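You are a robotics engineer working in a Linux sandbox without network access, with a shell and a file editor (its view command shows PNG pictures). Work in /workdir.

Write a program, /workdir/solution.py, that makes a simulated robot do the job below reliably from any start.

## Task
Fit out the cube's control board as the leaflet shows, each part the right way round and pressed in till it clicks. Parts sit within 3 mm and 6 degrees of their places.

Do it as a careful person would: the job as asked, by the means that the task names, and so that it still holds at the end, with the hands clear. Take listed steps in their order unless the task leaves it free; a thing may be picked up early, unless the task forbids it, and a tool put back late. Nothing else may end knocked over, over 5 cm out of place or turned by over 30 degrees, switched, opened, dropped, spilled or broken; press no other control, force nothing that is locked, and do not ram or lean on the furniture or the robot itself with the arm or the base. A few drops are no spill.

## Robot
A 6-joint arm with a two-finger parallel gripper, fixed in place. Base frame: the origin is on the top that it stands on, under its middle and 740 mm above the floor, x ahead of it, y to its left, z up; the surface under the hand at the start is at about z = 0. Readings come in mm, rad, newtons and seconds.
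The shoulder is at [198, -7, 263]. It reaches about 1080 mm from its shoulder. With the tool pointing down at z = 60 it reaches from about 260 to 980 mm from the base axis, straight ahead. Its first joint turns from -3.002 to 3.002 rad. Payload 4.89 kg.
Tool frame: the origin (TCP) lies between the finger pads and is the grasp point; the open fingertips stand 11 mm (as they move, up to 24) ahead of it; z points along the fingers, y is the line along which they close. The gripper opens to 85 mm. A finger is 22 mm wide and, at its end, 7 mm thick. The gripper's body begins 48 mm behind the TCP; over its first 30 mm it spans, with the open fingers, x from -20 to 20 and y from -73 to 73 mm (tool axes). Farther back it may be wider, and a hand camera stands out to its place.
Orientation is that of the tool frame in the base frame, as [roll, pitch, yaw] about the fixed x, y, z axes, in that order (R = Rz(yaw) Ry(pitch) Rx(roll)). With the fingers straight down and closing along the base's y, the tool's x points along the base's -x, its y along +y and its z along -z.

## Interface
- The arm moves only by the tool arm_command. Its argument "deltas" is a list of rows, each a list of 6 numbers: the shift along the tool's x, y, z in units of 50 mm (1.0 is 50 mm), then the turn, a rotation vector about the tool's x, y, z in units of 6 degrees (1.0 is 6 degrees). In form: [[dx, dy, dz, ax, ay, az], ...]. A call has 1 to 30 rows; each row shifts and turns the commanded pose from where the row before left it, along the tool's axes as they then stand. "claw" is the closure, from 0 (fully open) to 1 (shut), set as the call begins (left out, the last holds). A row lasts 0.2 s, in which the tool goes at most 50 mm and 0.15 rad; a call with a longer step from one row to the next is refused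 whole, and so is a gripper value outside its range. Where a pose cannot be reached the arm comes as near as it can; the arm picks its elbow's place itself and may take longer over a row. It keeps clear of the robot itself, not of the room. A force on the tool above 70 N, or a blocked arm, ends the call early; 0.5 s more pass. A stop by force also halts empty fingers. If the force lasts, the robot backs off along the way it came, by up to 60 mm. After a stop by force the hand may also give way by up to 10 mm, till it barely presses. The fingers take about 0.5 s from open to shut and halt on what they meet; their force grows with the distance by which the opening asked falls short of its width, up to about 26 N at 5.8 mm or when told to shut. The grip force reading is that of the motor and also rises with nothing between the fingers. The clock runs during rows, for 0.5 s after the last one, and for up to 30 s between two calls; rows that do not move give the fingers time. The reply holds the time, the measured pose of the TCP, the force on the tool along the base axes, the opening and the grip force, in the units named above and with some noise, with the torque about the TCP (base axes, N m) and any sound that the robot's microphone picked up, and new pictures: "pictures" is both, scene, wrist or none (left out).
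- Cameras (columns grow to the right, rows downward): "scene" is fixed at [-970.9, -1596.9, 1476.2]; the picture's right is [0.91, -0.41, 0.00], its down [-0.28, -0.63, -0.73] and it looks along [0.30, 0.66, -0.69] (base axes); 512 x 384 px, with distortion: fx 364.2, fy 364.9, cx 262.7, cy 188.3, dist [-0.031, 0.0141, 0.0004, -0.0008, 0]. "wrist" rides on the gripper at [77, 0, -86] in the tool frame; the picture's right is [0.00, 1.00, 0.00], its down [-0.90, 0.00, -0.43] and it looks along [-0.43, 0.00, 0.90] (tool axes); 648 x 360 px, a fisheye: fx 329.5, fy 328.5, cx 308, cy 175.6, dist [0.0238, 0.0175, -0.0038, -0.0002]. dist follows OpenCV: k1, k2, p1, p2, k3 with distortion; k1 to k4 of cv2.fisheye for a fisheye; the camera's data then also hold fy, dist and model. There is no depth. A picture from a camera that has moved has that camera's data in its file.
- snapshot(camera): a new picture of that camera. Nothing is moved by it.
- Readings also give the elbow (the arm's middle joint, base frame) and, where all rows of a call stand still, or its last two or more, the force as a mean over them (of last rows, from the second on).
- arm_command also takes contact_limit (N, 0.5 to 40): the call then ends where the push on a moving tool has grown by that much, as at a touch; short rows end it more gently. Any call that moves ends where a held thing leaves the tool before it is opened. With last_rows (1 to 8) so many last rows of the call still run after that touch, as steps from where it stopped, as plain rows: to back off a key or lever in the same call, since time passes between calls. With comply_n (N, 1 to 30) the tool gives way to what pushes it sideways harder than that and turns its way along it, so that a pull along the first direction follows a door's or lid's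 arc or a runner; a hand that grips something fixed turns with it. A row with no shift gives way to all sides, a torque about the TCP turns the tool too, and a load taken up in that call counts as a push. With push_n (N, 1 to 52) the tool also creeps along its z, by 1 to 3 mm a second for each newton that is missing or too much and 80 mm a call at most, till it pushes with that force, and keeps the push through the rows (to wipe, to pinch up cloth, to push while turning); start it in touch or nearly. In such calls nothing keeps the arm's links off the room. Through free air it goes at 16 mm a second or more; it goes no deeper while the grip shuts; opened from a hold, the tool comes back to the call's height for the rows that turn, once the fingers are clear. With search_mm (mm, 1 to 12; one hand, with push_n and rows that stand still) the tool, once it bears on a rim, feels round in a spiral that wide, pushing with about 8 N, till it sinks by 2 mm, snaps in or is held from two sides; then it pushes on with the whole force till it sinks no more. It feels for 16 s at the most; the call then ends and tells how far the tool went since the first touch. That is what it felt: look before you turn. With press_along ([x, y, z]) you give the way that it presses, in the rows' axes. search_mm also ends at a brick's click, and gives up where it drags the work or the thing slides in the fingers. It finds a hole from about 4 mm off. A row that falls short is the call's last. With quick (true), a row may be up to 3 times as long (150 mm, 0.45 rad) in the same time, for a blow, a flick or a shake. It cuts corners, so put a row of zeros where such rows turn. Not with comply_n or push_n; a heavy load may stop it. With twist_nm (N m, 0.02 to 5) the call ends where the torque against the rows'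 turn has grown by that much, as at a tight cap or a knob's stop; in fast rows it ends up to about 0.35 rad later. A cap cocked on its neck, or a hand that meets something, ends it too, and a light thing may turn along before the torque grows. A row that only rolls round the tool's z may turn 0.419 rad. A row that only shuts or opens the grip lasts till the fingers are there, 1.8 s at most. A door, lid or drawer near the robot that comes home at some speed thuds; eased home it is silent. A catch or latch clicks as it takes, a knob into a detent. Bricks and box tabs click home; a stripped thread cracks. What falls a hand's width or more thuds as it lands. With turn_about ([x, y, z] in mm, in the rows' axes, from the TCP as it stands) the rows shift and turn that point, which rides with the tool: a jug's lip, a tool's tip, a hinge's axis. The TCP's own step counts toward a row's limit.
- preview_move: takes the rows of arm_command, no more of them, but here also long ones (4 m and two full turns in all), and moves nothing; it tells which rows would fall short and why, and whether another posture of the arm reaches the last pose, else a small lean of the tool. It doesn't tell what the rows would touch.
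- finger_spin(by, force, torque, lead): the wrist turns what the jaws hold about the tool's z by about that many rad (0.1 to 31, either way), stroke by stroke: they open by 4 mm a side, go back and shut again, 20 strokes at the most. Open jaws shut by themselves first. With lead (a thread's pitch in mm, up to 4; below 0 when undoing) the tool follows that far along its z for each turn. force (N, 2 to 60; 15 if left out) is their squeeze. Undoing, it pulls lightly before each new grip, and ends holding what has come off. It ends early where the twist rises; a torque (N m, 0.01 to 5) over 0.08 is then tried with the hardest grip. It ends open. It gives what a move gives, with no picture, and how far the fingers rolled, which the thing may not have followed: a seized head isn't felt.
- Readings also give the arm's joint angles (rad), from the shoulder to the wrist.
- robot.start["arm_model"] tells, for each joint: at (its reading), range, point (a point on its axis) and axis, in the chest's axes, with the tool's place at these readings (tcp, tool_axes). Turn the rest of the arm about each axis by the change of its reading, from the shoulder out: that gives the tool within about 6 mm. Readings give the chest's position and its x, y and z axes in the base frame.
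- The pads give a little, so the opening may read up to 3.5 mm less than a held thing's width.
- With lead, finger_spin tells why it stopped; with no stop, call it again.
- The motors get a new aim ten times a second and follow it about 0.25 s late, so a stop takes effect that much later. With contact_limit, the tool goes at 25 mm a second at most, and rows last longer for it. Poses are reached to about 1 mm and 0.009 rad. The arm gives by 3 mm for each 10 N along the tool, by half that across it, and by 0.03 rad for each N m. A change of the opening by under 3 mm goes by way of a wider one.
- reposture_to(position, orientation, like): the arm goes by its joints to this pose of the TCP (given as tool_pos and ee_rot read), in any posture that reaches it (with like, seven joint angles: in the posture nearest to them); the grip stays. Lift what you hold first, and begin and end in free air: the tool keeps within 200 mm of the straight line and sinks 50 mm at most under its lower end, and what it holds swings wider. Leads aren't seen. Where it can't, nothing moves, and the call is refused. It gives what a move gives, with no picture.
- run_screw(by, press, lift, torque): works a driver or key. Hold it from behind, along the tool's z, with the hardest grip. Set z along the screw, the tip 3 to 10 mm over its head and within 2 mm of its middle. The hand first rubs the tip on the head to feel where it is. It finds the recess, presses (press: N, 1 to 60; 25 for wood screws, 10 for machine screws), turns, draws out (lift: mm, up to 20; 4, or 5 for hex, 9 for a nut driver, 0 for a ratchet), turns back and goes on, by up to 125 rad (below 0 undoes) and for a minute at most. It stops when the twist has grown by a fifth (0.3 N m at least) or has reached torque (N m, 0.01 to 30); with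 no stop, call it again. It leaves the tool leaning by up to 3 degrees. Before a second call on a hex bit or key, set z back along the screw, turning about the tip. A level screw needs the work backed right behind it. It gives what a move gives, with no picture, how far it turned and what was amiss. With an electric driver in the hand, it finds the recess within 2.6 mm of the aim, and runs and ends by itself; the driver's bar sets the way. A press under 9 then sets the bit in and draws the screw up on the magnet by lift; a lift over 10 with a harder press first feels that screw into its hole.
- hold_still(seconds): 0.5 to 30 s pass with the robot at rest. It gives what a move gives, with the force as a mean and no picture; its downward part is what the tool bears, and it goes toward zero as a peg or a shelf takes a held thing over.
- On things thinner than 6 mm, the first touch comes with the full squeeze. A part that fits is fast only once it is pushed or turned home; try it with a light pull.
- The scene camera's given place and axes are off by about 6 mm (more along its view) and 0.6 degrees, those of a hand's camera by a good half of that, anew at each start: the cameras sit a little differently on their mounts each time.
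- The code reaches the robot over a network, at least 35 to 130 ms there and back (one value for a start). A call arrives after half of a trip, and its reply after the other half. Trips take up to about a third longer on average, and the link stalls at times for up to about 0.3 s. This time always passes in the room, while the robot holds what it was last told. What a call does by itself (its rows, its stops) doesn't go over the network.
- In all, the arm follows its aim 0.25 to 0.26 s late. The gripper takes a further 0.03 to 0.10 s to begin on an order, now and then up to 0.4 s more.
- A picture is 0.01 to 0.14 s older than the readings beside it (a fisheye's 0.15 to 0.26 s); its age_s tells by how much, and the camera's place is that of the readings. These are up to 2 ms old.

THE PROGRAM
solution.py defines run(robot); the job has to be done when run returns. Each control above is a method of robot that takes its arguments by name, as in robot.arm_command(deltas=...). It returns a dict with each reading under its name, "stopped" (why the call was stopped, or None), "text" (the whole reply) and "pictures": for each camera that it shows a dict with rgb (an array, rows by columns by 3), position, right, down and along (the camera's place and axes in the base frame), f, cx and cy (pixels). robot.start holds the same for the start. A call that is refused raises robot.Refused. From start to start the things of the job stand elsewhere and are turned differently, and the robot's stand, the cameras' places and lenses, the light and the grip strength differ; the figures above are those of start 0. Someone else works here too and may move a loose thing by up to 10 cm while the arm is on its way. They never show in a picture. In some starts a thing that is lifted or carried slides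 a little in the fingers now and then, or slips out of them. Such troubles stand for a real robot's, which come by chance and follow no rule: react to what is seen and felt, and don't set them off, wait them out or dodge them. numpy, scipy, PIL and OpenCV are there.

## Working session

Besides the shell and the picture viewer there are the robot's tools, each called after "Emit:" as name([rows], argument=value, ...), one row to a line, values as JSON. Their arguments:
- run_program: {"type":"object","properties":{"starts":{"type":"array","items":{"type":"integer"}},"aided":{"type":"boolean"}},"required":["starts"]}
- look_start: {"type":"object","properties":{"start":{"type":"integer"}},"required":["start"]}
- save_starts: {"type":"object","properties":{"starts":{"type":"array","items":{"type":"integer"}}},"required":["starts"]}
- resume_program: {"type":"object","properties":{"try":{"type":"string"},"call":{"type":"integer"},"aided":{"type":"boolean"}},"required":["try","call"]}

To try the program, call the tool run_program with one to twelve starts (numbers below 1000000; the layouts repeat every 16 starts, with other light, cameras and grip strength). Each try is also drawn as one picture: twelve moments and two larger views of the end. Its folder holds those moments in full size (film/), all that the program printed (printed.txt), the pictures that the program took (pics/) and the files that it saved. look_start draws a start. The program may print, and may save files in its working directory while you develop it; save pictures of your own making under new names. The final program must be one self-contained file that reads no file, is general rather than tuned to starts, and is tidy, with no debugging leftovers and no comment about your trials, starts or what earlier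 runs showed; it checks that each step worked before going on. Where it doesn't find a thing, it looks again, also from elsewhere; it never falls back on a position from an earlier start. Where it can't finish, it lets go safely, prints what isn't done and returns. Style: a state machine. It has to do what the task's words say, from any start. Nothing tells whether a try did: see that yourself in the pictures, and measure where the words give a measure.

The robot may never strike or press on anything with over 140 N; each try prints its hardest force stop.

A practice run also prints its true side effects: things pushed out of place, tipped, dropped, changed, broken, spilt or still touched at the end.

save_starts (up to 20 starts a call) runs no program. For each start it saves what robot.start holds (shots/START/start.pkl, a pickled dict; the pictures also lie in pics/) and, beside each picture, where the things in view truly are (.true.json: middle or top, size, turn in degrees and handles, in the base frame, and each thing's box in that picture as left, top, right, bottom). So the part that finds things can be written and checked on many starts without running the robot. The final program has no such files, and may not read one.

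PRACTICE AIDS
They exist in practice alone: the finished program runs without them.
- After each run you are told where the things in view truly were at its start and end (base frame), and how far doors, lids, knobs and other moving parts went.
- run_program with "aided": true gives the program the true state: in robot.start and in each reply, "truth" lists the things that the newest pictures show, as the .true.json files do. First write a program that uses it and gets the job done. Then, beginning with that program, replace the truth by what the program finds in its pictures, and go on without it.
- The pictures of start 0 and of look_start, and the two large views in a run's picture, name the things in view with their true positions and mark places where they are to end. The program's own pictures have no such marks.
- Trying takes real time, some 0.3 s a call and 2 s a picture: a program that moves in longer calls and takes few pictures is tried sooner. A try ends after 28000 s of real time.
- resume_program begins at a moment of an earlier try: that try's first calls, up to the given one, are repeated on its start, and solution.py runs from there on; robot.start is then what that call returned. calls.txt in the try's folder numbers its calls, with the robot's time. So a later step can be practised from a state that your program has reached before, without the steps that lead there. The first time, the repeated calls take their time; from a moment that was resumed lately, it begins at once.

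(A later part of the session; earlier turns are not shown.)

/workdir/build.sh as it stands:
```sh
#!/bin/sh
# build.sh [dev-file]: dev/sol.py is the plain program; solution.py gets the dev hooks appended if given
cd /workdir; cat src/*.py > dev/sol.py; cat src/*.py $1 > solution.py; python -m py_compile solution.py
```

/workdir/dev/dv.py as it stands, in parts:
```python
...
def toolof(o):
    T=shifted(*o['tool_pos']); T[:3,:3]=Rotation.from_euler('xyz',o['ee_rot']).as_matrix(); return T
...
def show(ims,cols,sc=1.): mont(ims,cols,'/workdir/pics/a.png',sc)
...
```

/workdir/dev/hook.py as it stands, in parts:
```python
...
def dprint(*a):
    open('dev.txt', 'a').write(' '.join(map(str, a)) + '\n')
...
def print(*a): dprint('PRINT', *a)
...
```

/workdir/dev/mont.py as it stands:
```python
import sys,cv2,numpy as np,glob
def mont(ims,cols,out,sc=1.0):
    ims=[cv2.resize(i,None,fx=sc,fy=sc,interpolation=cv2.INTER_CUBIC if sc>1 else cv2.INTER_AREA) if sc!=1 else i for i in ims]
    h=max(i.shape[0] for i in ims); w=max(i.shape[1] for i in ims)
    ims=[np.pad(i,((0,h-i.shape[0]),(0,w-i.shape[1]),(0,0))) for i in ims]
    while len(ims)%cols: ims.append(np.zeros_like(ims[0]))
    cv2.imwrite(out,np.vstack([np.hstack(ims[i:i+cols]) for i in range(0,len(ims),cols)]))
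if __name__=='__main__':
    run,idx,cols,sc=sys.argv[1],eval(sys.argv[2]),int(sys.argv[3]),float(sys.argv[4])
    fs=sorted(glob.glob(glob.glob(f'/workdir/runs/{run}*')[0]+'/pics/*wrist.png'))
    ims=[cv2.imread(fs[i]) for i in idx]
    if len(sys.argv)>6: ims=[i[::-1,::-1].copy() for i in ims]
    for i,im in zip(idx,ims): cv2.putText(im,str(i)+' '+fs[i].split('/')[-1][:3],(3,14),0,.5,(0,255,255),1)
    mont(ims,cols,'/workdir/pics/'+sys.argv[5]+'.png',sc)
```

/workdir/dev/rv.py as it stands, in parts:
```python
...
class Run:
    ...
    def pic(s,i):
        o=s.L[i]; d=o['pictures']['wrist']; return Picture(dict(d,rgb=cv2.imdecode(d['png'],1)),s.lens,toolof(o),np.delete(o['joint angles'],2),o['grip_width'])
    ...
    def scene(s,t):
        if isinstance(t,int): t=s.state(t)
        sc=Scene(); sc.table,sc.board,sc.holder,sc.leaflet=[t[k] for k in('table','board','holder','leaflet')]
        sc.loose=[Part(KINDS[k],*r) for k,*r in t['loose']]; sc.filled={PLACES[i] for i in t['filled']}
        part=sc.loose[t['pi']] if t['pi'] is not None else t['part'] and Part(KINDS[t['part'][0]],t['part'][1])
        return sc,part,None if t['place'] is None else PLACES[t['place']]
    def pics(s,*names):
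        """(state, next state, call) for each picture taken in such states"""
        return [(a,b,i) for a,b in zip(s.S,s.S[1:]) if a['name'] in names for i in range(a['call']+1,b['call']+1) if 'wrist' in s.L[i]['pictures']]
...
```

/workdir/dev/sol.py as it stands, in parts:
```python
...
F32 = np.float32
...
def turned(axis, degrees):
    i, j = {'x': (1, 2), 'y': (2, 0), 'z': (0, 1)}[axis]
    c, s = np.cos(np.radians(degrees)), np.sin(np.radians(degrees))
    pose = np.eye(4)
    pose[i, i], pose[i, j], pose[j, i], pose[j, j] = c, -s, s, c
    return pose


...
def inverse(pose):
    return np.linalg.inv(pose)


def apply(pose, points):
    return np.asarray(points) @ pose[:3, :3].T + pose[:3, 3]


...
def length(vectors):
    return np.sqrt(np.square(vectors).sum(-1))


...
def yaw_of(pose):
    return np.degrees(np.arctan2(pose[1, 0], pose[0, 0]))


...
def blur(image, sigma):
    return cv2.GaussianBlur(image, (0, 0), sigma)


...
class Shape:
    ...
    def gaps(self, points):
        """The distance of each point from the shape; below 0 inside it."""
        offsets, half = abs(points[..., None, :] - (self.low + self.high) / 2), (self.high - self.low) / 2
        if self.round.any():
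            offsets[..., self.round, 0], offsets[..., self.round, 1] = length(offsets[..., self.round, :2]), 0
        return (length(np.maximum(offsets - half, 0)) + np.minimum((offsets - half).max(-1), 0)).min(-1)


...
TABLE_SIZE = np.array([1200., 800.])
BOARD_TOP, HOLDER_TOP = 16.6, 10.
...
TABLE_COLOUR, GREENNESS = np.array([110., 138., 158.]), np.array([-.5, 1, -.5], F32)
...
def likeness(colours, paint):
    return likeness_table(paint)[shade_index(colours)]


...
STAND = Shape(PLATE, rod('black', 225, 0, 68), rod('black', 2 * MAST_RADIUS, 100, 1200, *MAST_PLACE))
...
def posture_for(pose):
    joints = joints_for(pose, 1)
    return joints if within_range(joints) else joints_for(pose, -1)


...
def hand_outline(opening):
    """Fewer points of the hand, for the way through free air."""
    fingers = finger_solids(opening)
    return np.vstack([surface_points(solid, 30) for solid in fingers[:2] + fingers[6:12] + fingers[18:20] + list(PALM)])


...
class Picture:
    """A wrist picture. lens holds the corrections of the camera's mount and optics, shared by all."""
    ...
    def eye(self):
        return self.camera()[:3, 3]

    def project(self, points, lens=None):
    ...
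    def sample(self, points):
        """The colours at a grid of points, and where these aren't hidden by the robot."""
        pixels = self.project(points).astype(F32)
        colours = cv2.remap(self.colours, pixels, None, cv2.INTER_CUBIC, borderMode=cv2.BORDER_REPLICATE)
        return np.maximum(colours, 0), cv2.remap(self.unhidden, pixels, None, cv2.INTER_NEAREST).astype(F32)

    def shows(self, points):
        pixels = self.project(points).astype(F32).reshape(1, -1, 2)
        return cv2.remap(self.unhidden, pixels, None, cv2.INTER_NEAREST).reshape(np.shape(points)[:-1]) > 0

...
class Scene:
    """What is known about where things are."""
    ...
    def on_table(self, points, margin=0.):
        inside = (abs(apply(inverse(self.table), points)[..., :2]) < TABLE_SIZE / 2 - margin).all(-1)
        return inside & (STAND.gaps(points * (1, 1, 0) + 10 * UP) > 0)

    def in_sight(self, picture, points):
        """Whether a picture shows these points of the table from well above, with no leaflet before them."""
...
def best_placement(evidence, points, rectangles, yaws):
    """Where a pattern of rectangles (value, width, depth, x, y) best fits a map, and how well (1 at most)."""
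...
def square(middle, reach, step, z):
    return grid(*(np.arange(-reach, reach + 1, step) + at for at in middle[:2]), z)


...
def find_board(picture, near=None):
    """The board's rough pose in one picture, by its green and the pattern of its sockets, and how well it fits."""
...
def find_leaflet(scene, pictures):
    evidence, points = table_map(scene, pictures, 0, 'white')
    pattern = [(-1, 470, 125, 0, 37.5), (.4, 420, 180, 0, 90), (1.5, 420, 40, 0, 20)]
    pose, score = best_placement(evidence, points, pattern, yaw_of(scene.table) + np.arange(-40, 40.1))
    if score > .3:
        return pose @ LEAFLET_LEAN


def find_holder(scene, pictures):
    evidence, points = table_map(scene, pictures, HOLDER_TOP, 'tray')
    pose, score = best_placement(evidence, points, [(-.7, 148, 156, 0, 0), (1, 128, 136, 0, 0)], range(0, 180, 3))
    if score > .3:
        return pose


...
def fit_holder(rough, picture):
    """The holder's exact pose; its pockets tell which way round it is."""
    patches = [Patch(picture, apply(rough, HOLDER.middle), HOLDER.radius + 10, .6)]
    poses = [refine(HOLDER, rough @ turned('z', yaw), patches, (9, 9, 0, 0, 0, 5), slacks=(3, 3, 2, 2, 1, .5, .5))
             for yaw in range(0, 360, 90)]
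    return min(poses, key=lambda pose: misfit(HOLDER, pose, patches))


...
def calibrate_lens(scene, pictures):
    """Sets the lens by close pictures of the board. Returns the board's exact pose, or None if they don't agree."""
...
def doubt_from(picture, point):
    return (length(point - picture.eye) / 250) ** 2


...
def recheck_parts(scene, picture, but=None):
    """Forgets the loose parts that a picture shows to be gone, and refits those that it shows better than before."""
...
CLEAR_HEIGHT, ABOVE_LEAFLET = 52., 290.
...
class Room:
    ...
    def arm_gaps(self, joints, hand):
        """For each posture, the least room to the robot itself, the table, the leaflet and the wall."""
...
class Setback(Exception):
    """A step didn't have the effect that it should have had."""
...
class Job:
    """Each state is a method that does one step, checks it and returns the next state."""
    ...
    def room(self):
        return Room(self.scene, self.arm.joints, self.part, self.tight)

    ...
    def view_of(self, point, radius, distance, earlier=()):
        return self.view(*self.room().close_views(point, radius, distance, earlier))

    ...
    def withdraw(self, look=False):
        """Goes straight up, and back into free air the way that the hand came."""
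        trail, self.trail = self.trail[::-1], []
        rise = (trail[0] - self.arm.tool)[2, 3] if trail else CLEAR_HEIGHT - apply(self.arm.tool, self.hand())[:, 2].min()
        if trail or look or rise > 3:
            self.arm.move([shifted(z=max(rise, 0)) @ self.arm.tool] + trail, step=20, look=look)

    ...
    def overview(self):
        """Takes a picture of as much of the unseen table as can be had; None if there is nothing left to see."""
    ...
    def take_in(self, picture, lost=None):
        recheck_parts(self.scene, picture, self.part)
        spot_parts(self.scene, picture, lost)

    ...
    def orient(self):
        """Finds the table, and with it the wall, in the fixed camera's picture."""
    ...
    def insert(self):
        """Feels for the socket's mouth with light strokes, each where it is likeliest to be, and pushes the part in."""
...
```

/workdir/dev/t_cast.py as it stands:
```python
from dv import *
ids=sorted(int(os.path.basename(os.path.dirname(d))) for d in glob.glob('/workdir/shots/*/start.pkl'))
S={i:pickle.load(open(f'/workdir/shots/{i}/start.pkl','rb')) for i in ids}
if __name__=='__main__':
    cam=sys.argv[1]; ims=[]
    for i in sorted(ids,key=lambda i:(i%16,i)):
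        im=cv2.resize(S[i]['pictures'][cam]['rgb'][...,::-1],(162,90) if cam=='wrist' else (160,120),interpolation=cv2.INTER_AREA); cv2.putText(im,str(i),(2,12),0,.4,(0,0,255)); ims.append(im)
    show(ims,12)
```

```bash
cd /workdir/dev; cp -r ../src ../dev/src_ctx7; cat > e1.py <<'E'
import sys; sys.path.insert(0,'/workdir/dev'); from ed import F
with F('40') as f:
    f.r('''    """A wrist picture. lens holds the corrections of the camera's mount and optics, shared by all."""

    def __init__(self, data, lens, tool, joints, opening):
        self.data, self.lens, self.tool, self.joints, self.opening = data, lens, tool, joints, opening
''','''    """A wrist picture. All share lens, the corrections of the camera's mount and optics, and balance, its colour gains."""

    def __init__(self, data, lens, balance, tool, joints, opening):
        self.data, self.lens, self.balance = data, lens, balance
        self.tool, self.joints, self.opening = tool, joints, opening
''')
    f.r('''        pixels = self.data['rgb'].astype(F32)
''','''        pixels = self.data['rgb'] * self.balance
''')
    f.r("abs(blue - red - .4) < .28","abs(blue - red - .36) < .24")
with F('80') as f:
    f.r('''        self.robot, self.lens, self.shut, self.latched, self.clicks = robot, np.zeros(10), False, False, 0
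''','''        self.robot, self.lens, self.balance = robot, np.zeros(10), np.ones(3, F32)
        self.shut, self.latched, self.clicks = False, False, 0
''')
    f.r("self.lens, self.tool, self.joints","self.lens, self.balance, self.tool, self.joints")
with F('50') as f:
    f.r('''    colours = cv2.remap(blur(data['rgb'], .8), pixels.astype(F32), None, cv2.INTER_LINEAR) + 3.
    blueness = np.log(colours[..., 2] / colours[..., 0])
    blue = np.clip((blueness - .04) / .14, 0, 1) * (blueness < 1.1) * (colours[..., 1] > colours[..., 0])
    pose, score = best_placement(blue, points, [(-1, *TABLE_SIZE + 120, 0, 0), (1, *TABLE_SIZE, 0, 0)], range(180))
    if score > .3:
        return pose @ turned('z', 0 if pose[:3, 1] @ pose[:3, 3] > 0 else 180)
''','''    colours = blur(data['rgb'] + F32(3), .8)
    blueness = np.log(colours[..., 2] / colours[..., 0])
    blueness = cv2.remap(blueness - np.percentile(blueness, 75), pixels.astype(F32), None, cv2.INTER_LINEAR)  # against the walls
    pose, score = best_placement(np.clip((blueness - .16) / .14, 0, 1) * (blueness < 1.2), points, TABLE_PATTERN, range(180))
    if score > .3:
        return pose @ turned('z', 0 if pose[:3, 1] @ pose[:3, 3] > 0 else 180)


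def colour_balance(picture, points):
    """The gains that give the table its usual colour; it is bluer than what hides some of these points of it."""
    columns, rows = picture.project(points[picture.shows(points)]).round().astype(int).T
    colours = blur(picture.data['rgb'] + F32(1), 2)[rows, columns]
    blueness = colours[:, 2] / colours[:, 0]
    return TABLE_COLOUR / np.median(colours[blueness >= np.percentile(blueness, 65)], axis=0)
''')
    f.r('''def find_table(data):
    """The table's pose''','''TABLE_PATTERN = [(-1, *TABLE_SIZE + 120, 0, 0), (1, *TABLE_SIZE, 0, 0)]


def find_table(data):
    """The table's rough pose''')
    f.fn('table_map','''
def top_view(pictures, points, paint):
    """For a grid of points: whether some picture shows bare table there, and how like the paint they show it."""
    bare, painted, looks = np.zeros((3, *points.shape[:2]), F32)
    for picture in pictures:
        colours, valid = picture.sample(points)
        valid *= length(points - picture.eye) < 2 * picture.eye[2]
        bare = np.maximum(bare, likeness(colours, 'table') * valid)
        painted += likeness(colours, paint) * valid
        looks += valid
    return bare > .5, np.where(looks > 0, painted / np.maximum(looks, 1), np.nan)


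def fit_table(scene, pictures):
    """The table's pose by those of its edges that the wrist pictures show."""
    points = square(scene.table[:3, 3], 850, 6, 0)
    bare, seen = top_view(pictures, points, 'table')
    evidence = np.where(bare, 1, -.5 * np.isfinite(seen)) + .05 * scene.on_table(points)
    return best_placement(evidence, points, TABLE_PATTERN[1:], yaw_of(scene.table) + np.arange(-4, 4.1, .5))[0]


def table_map(scene, pictures, z, paint):
    """A map of the table at height z: -1 where a picture shows bare table, else how like the paint it looks."""
    points = square(scene.table[:3, 3], 730, 3, z)
    bare, painted = top_view(pictures, points, paint)
    return np.where(bare, -1, np.nan_to_num(painted)) * scene.on_table(points, 15), points
''')
with F('90') as f:
    f.r("Picture(arm.picture.data, arm.lens, tool, posture_for(tool), 85)) for tool in tools])","sight) for sight in sights])")
    f.r("        gains = np.array([self.unseen @","        sights = (Picture(arm.picture.data, arm.lens, arm.balance, tool, posture_for(tool), 85) for tool in tools)\n        gains = np.array([self.unseen @")
    f.r('''        self.overviews.append((picture, *find_board(picture)))
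''','''        if not self.overviews:
            self.arm.balance[:] = colour_balance(picture, self.cells)
        self.overviews.append((picture, *find_board(picture)))
''')
with F('./dv.py') as f:
    f.r("lens,toolof(o)","lens,np.ones(3,F32),toolof(o)")
with F('./rv.py') as f:
    f.r("s.lens,toolof(o)","s.lens,s.balance,toolof(o)")
    f.r("s.lens=s.S[-1]['lens']\n","""s.lens=s.S[-1]['lens']; s.balance=np.ones(3,F32)
        sc=Scene(); sc.table=s.S[-1]['table']; c=square(sc.table[:3,3],720,20,8).reshape(-1,3); s.cells=c[sc.on_table(c,20)&(STAND.gaps(c)>40)]
        i=next(i for i,o in enumerate(s.L) if i and 'wrist' in o['pictures']); s.balance[:]=colour_balance(s.pic(i),s.cells)
""")
E
python e1.py; cat > t_reg.py <<'E'
from rv import *
for d in sorted(glob.glob('/workdir/runs/02[89]_*'),key=lambda d:int(d.split('start')[1])%16):
    R=Run(os.path.basename(d)); t=[t for t in R.S if t['name']=='choose'][0]; sc=Scene(); sc.table=T0=find_table(dict(R.L[0]['pictures']['scene'],rgb=cv2.imdecode(R.L[0]['pictures']['scene']['png'],1)))
    P=[R.pic(i) for a,b,i in R.pics('survey')]; C=[R.pic(i) for a,b,i in R.pics('calibrate')][:4]
    sc.table=T=fit_table(sc,P); b=t['board'][:3,3]
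    lf=find_leaflet(sc,P+C); h=find_holder(sc,P)
    print(d[-7:],int(d.split('start')[1])%16,R.balance/R.balance[1],apply(inverse(t['table']),b)[:2].round(),apply(inverse(T0),b)[:2].round(),'->',apply(inverse(T),b)[:2].round(),round(yaw_of(inverse(T)@t['board']),1),'leaf',(lf-t['leaflet'])[:2,3].round(),'holder',h is not None and t['holder'] is not None and (h-t['holder'])[:2,3].round(),flush=True)
E
time python t_reg.py; python t_tab.py
```

```text
start16 0 [0.98 1.   1.04] [-29.  46.] [-29.  36.] -> [-33.  40.] -0.2 leaf [ 0. -1.] holder [1. 1.]
start32 0 [0.9  1.   1.09] [10.  0.] [10. 10.] -> [ 0. 32.] -0.0 leaf [1. 2.] holder [-3. -1.]
start33 1 [0.76 1.   1.14] [-0. 30.] [-0. 20.] -> [-4. 36.] 0.2 leaf [576.  92.] holder False
start17 1 [0.96 1.   1.02] [ 0. 70.] [ 0. 60.] -> [ 2. 40.] -0.0 leaf [ 0. -1.] holder [-3.  4.]
start18 2 [1.   1.   1.01] [ 65. -65.] [ 65. -65.] -> [ 87. -72.] 90.5 leaf [ 2. -1.] holder [1. 1.]
start20 4 [0.99 1.   0.98] [10. 20.] [10. 20.] -> [-4. 36.] -0.1 leaf [-1.  2.] holder [1. 0.]
start21 5 [0.93 1.   1.08] [-14.   9.] [-14.   9.] -> [-23.   6.] -3.6 leaf [-1.  2.] holder [-1. -1.]
start22 6 [0.97 1.   1.04] [-10.   0.] [-10.   0.] -> [-2. 34.] 0.1 leaf [-1. -1.] holder [6. 5.]
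start38 6 [1.01 1.   1.  ] [10. 50.] [10. 50.] -> [ 0. 36.] 0.0 leaf [ 2. -1.] holder [ 1. -1.]
start23 7 [0.94 1.   1.1 ] [ 21. -17.] [ 21. -17.] -> [20. -4.] -86.7 leaf [-1. -1.] holder [-3. -2.]
start24 8 [1.   1.   1.02] [  33. -103.] [  31. -114.] -> [ 22. -93.] -73.1 leaf [-1.  1.] holder [-2. -2.]
start40 8 [1.03 1.   1.04] [-18. -51.] [-18. -51.] -> [-16. -37.] -73.4 leaf [ 2. -1.] holder [-1.  3.]
start25 9 [1.02 1.   1.06] [-7. 32.] [-14.  39.] -> [-10.  32.] 4.1 leaf [ 2. -2.] holder [-1. -1.]
start41 9 [0.96 1.   1.07] [-21.  46.] [-21.  46.] -> [-12.  44.] 3.6 leaf [ 2. -1.] holder [-1.  2.]
start42 10 [0.99 1.   1.01] [14. 60.] [14. 60.] -> [16. 64.] 1.8 leaf [-1. -1.] holder [-3.  3.]
start26 10 [0.99 1.   0.96] [ 4. 60.] [ 6. 70.] -> [12. 62.] 2.0 leaf [1. 2.] holder [-2.  1.]
start27 11 [0.99 1.   1.05] [ 26. -41.] [ 26. -41.] -> [ 13. -48.] -48.5 leaf [-1.  2.] holder [-1.  4.]
start28 12 [0.99 1.   0.98] [-30.  28.] [-30.  28.] -> [-13.  26.] -0.6 leaf [-1.  2.] holder [-0. -0.]
start45 13 [1.03 1.   0.99] [-67.  40.] [-67.  40.] -> [-46.  42.] -2.8 leaf [-1.  2.] holder [1. 1.]
start29 13 [0.97 1.   1.08] [-46.  33.] [-53.  26.] -> [-45.  31.] -2.3 leaf [ 0. -1.] holder [-2. -1.]
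start30 14 [0.95 1.   1.06] [-0. 20.] [-0. 20.] -> [-4. 36.] 0.0 leaf [-1.  2.] holder [2. 1.]
start46 14 [0.99 1.   1.04] [ 0. -0.] [ 0. -0.] -> [-4. 28.] 0.9 leaf [-1.  2.] holder [-4.  1.]
start47 15 [0.96 1.   1.01] [-10.  20.] [-10.  20.] -> [-2. 36.] -0.0 leaf [2. 2.] holder [1. 2.]
start31 15 [1.06 1.   0.99] [-10.  60.] [-10.  60.] -> [-2. 40.] -0.0 leaf [-1. -4.] holder [-0.  2.]
0 [-5. 30.  0.] [(0, -15, -30, 0), (1008, -23, 21, -2)]
1 [-10.  20.   0.] [(1009, 30, 20, 0)]
2 [ 72. -72. -90.] [(1026, 13, -2, 179), (1042, -7, 21, 0), (1074, -42, 0, 0)]
3 [ 0. 30.  0.] [(3, -20, -30, 0)]
4 [ 0. 40.  0.] [(1060, -30, 20, 0), (1076, 0, -30, 0)]
5 [-17.5   4.5  -5. ] [(1029, -24, 18, 0), (1045, -24, 18, 0)]
6 [ 0. 40.  0.] []
7 [ 29.  -9. -86.] [(1015, -50, -7, 0), (1031, 21, 21, 0), (1047, -72, -70, -1), (1063, 28, 0, 0)]
8 [ 22. -83. -73.] [(1000, 40, 0, 0), (1032, 0, -30, 0), (1064, 0, 30, 0)]
9 [-6. 39.  4.] []
10 [15.5 80.   2. ] [(1034, -21, 0, 0), (1050, 28, -20, 0)]
11 [ 14.  -52.  -49.5] [(1003, -45, 25, 0)]
12 [-16.   33.5  -1. ] [(1020, 29, -4, -1), (1068, -21, 3, 0)]
13 [-39.   39.5  -3. ] [(13, 7, -20, 1), (1005, -29, 0, 1)]
14 [ 5. 35.  0.] [(1054, -15, 25, 0)]
15 [10. 30.  0.] []
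real	1m21.888s
user	1m21.924s
sys	0m1.186s
```

```bash
cd /workdir/dev; cat > e2.py <<'E'
import sys; sys.path.insert(0,'/workdir/dev'); from ed import F
with F('60') as f:
    f.r('''        self.floor = ABOVE_LEAFLET if scene.leaflet is None else CLEAR_HEIGHT
''','''        self.floor, self.off_wall = (ABOVE_LEAFLET, 50) if scene.leaflet is None else (CLEAR_HEIGHT, 10)
''')
    f.r("TABLE_SIZE[1] / 2 - 10 - apply","TABLE_SIZE[1] / 2 - self.off_wall - apply")
with F('90') as f:
    f.r('''        scene.board, scene.leaflet = boards[np.argmax(scores)], find_leaflet(scene, pictures)
''','''        scene.table, scene.board = fit_table(scene, pictures), boards[np.argmax(scores)]
        scene.leaflet = find_leaflet(scene, pictures)
''')
    f.fn('calibrate','''
    def calibrate(self):
        """Looks at the board from four sides to learn how the camera sits."""
        scene, self.close_ups = self.scene, []
        for x, y in ((-50, 10), (50, -10), (-50, -10), (50, 10)):
            self.close_ups.append(self.view_of(apply(scene.board, (x, y, BOARD_TOP)), 60, 185, self.close_ups))
        board = calibrate_lens(scene, self.close_ups)
        if board is None:
            scene.board = find_board(self.close_ups[-1])[0]
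            raise Setback('the views of the board do not agree')
        scene.board, self.stage = board, self.take_stock
        return self.stage

    def take_stock(self):
        """Notes exactly where the leaflet, the holder and the loose parts are."""
        scene, overviews, pictures = self.scene, [picture for picture, _, _ in self.overviews], self.close_ups
        leaflet, holder = find_leaflet(scene, overviews + pictures), find_holder(scene, overviews)
        if leaflet is not None:
            scene.leaflet = leaflet
        if holder is not None:
            with contextlib.suppress(NoWay):
                pictures.append(self.view_of(holder[:3, 3], 50, 250))
            scene.holder = fit_holder(holder, min(overviews + pictures[-1:], key=lambda picture: doubt_from(picture, holder[:3, 3])))
        for picture in overviews + pictures:
            self.take_in(picture)
        self.stage = self.choose
        return self.stage
''')
    f.r("raise Setback('there is no free way')","raise NoWay('there is no free way')")
    f.r('''        if self.held is not None:
            return self.set_down
        if scene.table is None:
            return self.orient
        return self.survey if scene.leaflet is None else self.choose if arm.lens.any() else self.calibrate
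''','''        return self.stage if self.held is None else self.set_down
''')
    f.r('''        self.unseen = np.where(scene.on_table(self.cells, 90), 1, .3)
        return self.survey
''','''        self.unseen, self.stage = np.where(scene.on_table(self.cells, 90), 1, .3), self.survey
        return self.stage
''')
    f.r('''        return self.survey if scene.leaflet is None else self.calibrate
''','''        self.stage = self.survey if scene.leaflet is None else self.calibrate
        return self.stage
''')
    f.r('''        self.to_socket, self.inspections, self.doubted = False, 0, []

    def run(self):
        state = self.orient
''','''        self.to_socket, self.inspections, self.doubted = False, 0, []
        self.stage = self.orient  # the state to go on with after a setback

    def run(self):
        state = self.stage
''')
with F('80') as f:
    f.r('''class Touch(Setback):''','''class NoWay(Setback):
    """The arm can't get to where it should go."""


class Touch(Setback):''')
with F('./hook.py') as f:
    f.r("survey calibrate choose","survey calibrate take_stock choose"); f.r("if name == 'calibrate': dprint('lens'","if name == 'take_stock': dprint('balance', self.arm.balance.round(2), 'lens'")
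E
python e2.py; cat > t_first.py <<'E'
from t_cast import *
class Fake:
    Refused=KeyError
    def __init__(s,st): s.start=st
class Done(BaseException): pass
for i in ids[int(sys.argv[1])::2]:
    j=Job(Fake(S[i])); t=time.time()
    def mv(tools,**k):
        global route; route=tools; raise Done
    j.arm.move=mv; j.orient(); n=0
    for n in range(6):
        try: r=j.overview(); print(i,'None'); 
        except Done: break
        except Setback as e: print(i,e)
    g0=j.room().arm_gaps(j.arm.joints[None],hand_outline(85))[0]; z=apply(j.arm.tool,hand_outline(85))[:,2].min()
    if n or g0<10 or z<270: print(i,n,'gap',round(g0),'z',round(z),len(route),round(time.time()-t,1),flush=True)
E
python t_first.py 0 > o0.txt & python t_first.py 1 > o1.txt; wait; cat o0.txt o1.txt
```

```text
10 0 gap 8 z 231 20 1.9
1001 0 gap -59 z 260 30 1.6
1011 0 gap 26 z 267 29 1.7
1015 0 gap 26 z 242 32 1.8
1023 0 gap 23 z 250 33 1.7
1033 0 gap 26 z 239 27 1.8
1037 0 gap 26 z 265 29 1.8
1039 0 gap 26 z 235 34 1.7
1041 0 gap 26 z 268 18 1.7
1044 0 gap -70 z 331 23 1.7
1054 0 gap -99 z 238 28 1.7
1058 0 gap -41 z 253 29 1.7
1066 0 gap 26 z 251 29 1.7
1070 0 gap 26 z 254 28 1.8
1072 0 gap -25 z 280 35 1.7
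1074 0 gap 26 z 252 14 1.7
1 0 gap -24 z 284 14 1.7
7 0 gap 26 z 238 28 1.7
9 0 gap 26 z 235 27 1.7
15 0 gap -51 z 304 28 1.6
1004 0 gap 26 z 237 26 1.6
1012 0 gap 26 z 266 25 1.6
1018 0 gap 1 z 229 34 1.9
1022 0 gap 26 z 248 26 1.6
1024 0 gap -5 z 270 33 1.6
1026 0 gap 26 z 270 11 1.7
1036 0 gap 26 z 249 24 1.7
1038 0 gap -4 z 330 35 1.6
1045 0 gap 26 z 248 26 1.7
1049 0 gap 26 z 248 25 1.7
1051 0 gap 26 z 230 10 1.7
1053 0 gap 26 z 245 24 1.7
1055 0 gap 5 z 244 33 1.7
1065 0 gap 26 z 256 29 1.7
1069 0 gap 26 z 236 13 1.8
1073 0 gap -32 z 250 22 1.7
1078 0 gap 26 z 230 32 1.7
```

```bash
cd /workdir/dev; cat > e3.py <<'E'
import sys; sys.path.insert(0,'/workdir/dev'); from ed import F
with F('90') as f:
    f.r('''        leaflet, holder = find_leaflet(scene, overviews + pictures), find_holder(scene, overviews)
''','''        leaflet, scene.holder = find_leaflet(scene, overviews + pictures), find_holder(scene, overviews)
''')
    f.r('''        if holder is not None:
            with contextlib.suppress(NoWay):
                pictures.append(self.view_of(holder[:3, 3], 50, 250))
            scene.holder = fit_holder(holder, min(overviews + pictures[-1:], key=lambda picture: doubt_from(picture, holder[:3, 3])))
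''','''        if scene.holder is not None:
            with contextlib.suppress(NoWay):
                pictures.append(self.view_of(scene.holder[:3, 3], 50, 250))
                scene.holder = fit_holder(scene.holder, pictures[-1])
''')
    f.r("if trail else CLEAR_HEIGHT - apply(","if trail else self.room().floor - apply(")
    f.r('''        scene, picture = self.scene, self.overview()
        if picture is None or len(self.overviews) > 20:''','''        self.withdraw()
        scene, picture = self.scene, self.overview()
        if picture is None or len(self.overviews) > 20:''')
E
python e3.py; grep -n "HOLDER" ../src/20_things.py; ls ../runs/029_start40; grep -il "moved" ../runs/02[89]*/*.txt | head
```

```text
8:BOARD_TOP, HOLDER_TOP = 16.6, 10.
115:HOLDER = Shape(box('tray', 128, 136, 0, HOLDER_TOP),
calls.txt
dev.txt
film
film.png
log.pkl
pics
printed.txt
solution.py
states.pkl
```

```bash
cd /workdir/dev; cat > t_hold.py <<'E'
from rv import *
for d in sorted(glob.glob('/workdir/runs/02[0-9]_*'))[int(sys.argv[1])::2]:
    try: R=Run(os.path.basename(d))
    except Exception as e: continue
    sc,_,_=R.scene(R.S[-1])
    if sc.holder is None: print(d[-12:],'no holder'); continue
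    pts=apply(sc.holder,square((0,0),55,5,HOLDER_TOP)); out=[]
    for i,o in list(enumerate(R.L))[::-1]:
        if 'wrist' in o['pictures']:
            p=R.pic(i)
            if doubt_from(p,sc.holder[:3,3])<3 and sc.in_sight(p,pts).mean()>.9:
                c,v=p.sample(pts); out.append((round(float(likeness(c,'tray').mean()),2),round(float(likeness(c,'table').mean()),2)))
                if len(out)>1: break
    b0=[t for t in R.S if t['name']=='choose'][0]['board']
    print(d[-11:],out,'board moved',round(length((sc.board-b0)[:3,3])),end=' | ',flush=True)
E
python t_hold.py 0 > o0.txt 2>&1 & python t_hold.py 1 > o1.txt 2>&1; wait; cat o0.txt o1.txt
```

```text
020_start15 [(0.94, 0.06), (0.92, 0.06)] board moved 0 | 022_start15 [(0.89, 0.16), (0.88, 0.17)] board moved 0 | 024_start15 [(0.84, 0.14), (0.81, 0.19)] board moved 0 | Traceback (most recent call last):
  File "/workdir/dev/t_hold.py", line 14, in <module>
    b0=[t for t in R.S if t['name']=='choose'][0]['board']
       ~~~~~~~~~~~~~~~~~~~~~~~~~~~~~~~~~~~~~~~^^^
IndexError: list index out of range
021_start15 [(0.94, 0.07), (0.93, 0.06)] board moved 0 | 023_start15 [(0.9, 0.07), (0.93, 0.08)] board moved 0 | 025_start15 [(0.94, 0.07), (0.92, 0.08)] board moved 0 | 027_start10 [(0.98, 0.03), (0.97, 0.04)] board moved 0 | /027_start3 [(0.81, 0.03), (0.79, 0.02)] board moved 0 | 028_start16 [(0.98, 0.06), (0.96, 0.07)] board moved 0 | 028_start18 [(0.97, 0.04)] board moved 1 | 028_start21 [(0.97, 0.03), (0.9, 0.04)] board moved 1 | 028_start23 [(0.91, 0.06), (0.95, 0.06)] board moved 1 | 028_start25 [(0.98, 0.07), (0.99, 0.09)] board moved 1 | 028_start27 [(0.91, 0.04), (0.96, 0.05)] board moved 0 | 029_start29 [(0.98, 0.06), (0.92, 0.05)] board moved 1 | 029_start31 [(0.91, 0.08), (0.94, 0.1)] board moved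 1 | /029_start33 no holder
029_start40 [(0.95, 0.09), (0.94, 0.07)] board moved 1 | 029_start42 [(0.94, 0.05), (0.99, 0.09)] board moved 0 | 029_start46 [(0.98, 0.07), (0.96, 0.05)] board moved 1 | 
```

```bash
cd /workdir/dev; sed -i "s/b0=\[t for t in R.S if t\['name'\]=='choose'\]\[0\]/b0=[t for t in R.S if t['lens'].any()][0]/; s/02\[0-9\]_/0[12][0-9]_/" t_hold.py; sed -i "s/^    print(d\[-11:\],out/    if not out or out[0][0]<.75 or length((sc.board-b0)[:3,3])>3: print(d[-11:],out/" t_hold.py; python t_hold.py 0 > o0.txt 2>&1 & python t_hold.py 1 > o1.txt 2>&1; wait; cat o0.txt o1.txt; ls -d ../runs/0[12]* | wc -l; grep -h "^lens" ../runs/028_start24/dev.txt ../runs/029_start40/dev.txt
```

```text
/029_start33 no holder
s/015_start2 no holder
017_start15 [(0.96, 0.06), (0.94, 0.04)] board moved 5 | 72
lens [-1.07  1.78  4.48 -0.1  -0.38  0.37  0.03  0.04 -0.03  0.  ] board [397.5, -176.9, 0.0, 0.0, 0.0, 107.4] leaflet [420.0, -467.0, 0.0, -0.0, -54.1, 171.7] holder [127.3, -251.3, 0.0, 0.0, 0.0, 178.6] n 19 missing []
lens [ 2.18  0.77 -5.68 -0.14 -0.07 -0.62 -0.   -0.06  0.   -0.  ] board [438.5, -229.2, 0.0, 0.0, 0.0, 106.6] leaflet [419.0, -464.0, 0.0, -0.0, -54.1, 171.7] holder [127.6, -251.6, 0.0, 0.0, 0.0, 178.4] n 18 missing ['regulator']
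```

```bash
cd /workdir/dev; cat > e4.py <<'E'
import sys; sys.path.insert(0,'/workdir/dev'); from ed import F
with F('50') as f:
    f.r('''def landmark(scene, place, board):''','''def follow_holder(scene, picture):
    """Finds the holder anew if a picture shows bare table where it was."""
    top = apply(scene.holder, square((0, 0), 55, 5, HOLDER_TOP))
    if scene.in_sight(picture, top).all() and likeness(picture.sample(top)[0], 'table').mean() > .3:
        rough = find_holder(scene, [picture])
        if rough is not None:
            scene.holder = fit_holder(rough, picture)


def landmark(scene, place, board):''')
with F('90') as f:
    f.r('''        recheck_parts(self.scene, picture, self.part)
''','''        if self.scene.holder is not None:
            follow_holder(self.scene, picture)
        recheck_parts(self.scene, picture, self.part)
''')
E
python e4.py; cd ..; ./build.sh dev/hook.py
```

```text
(no output)
```

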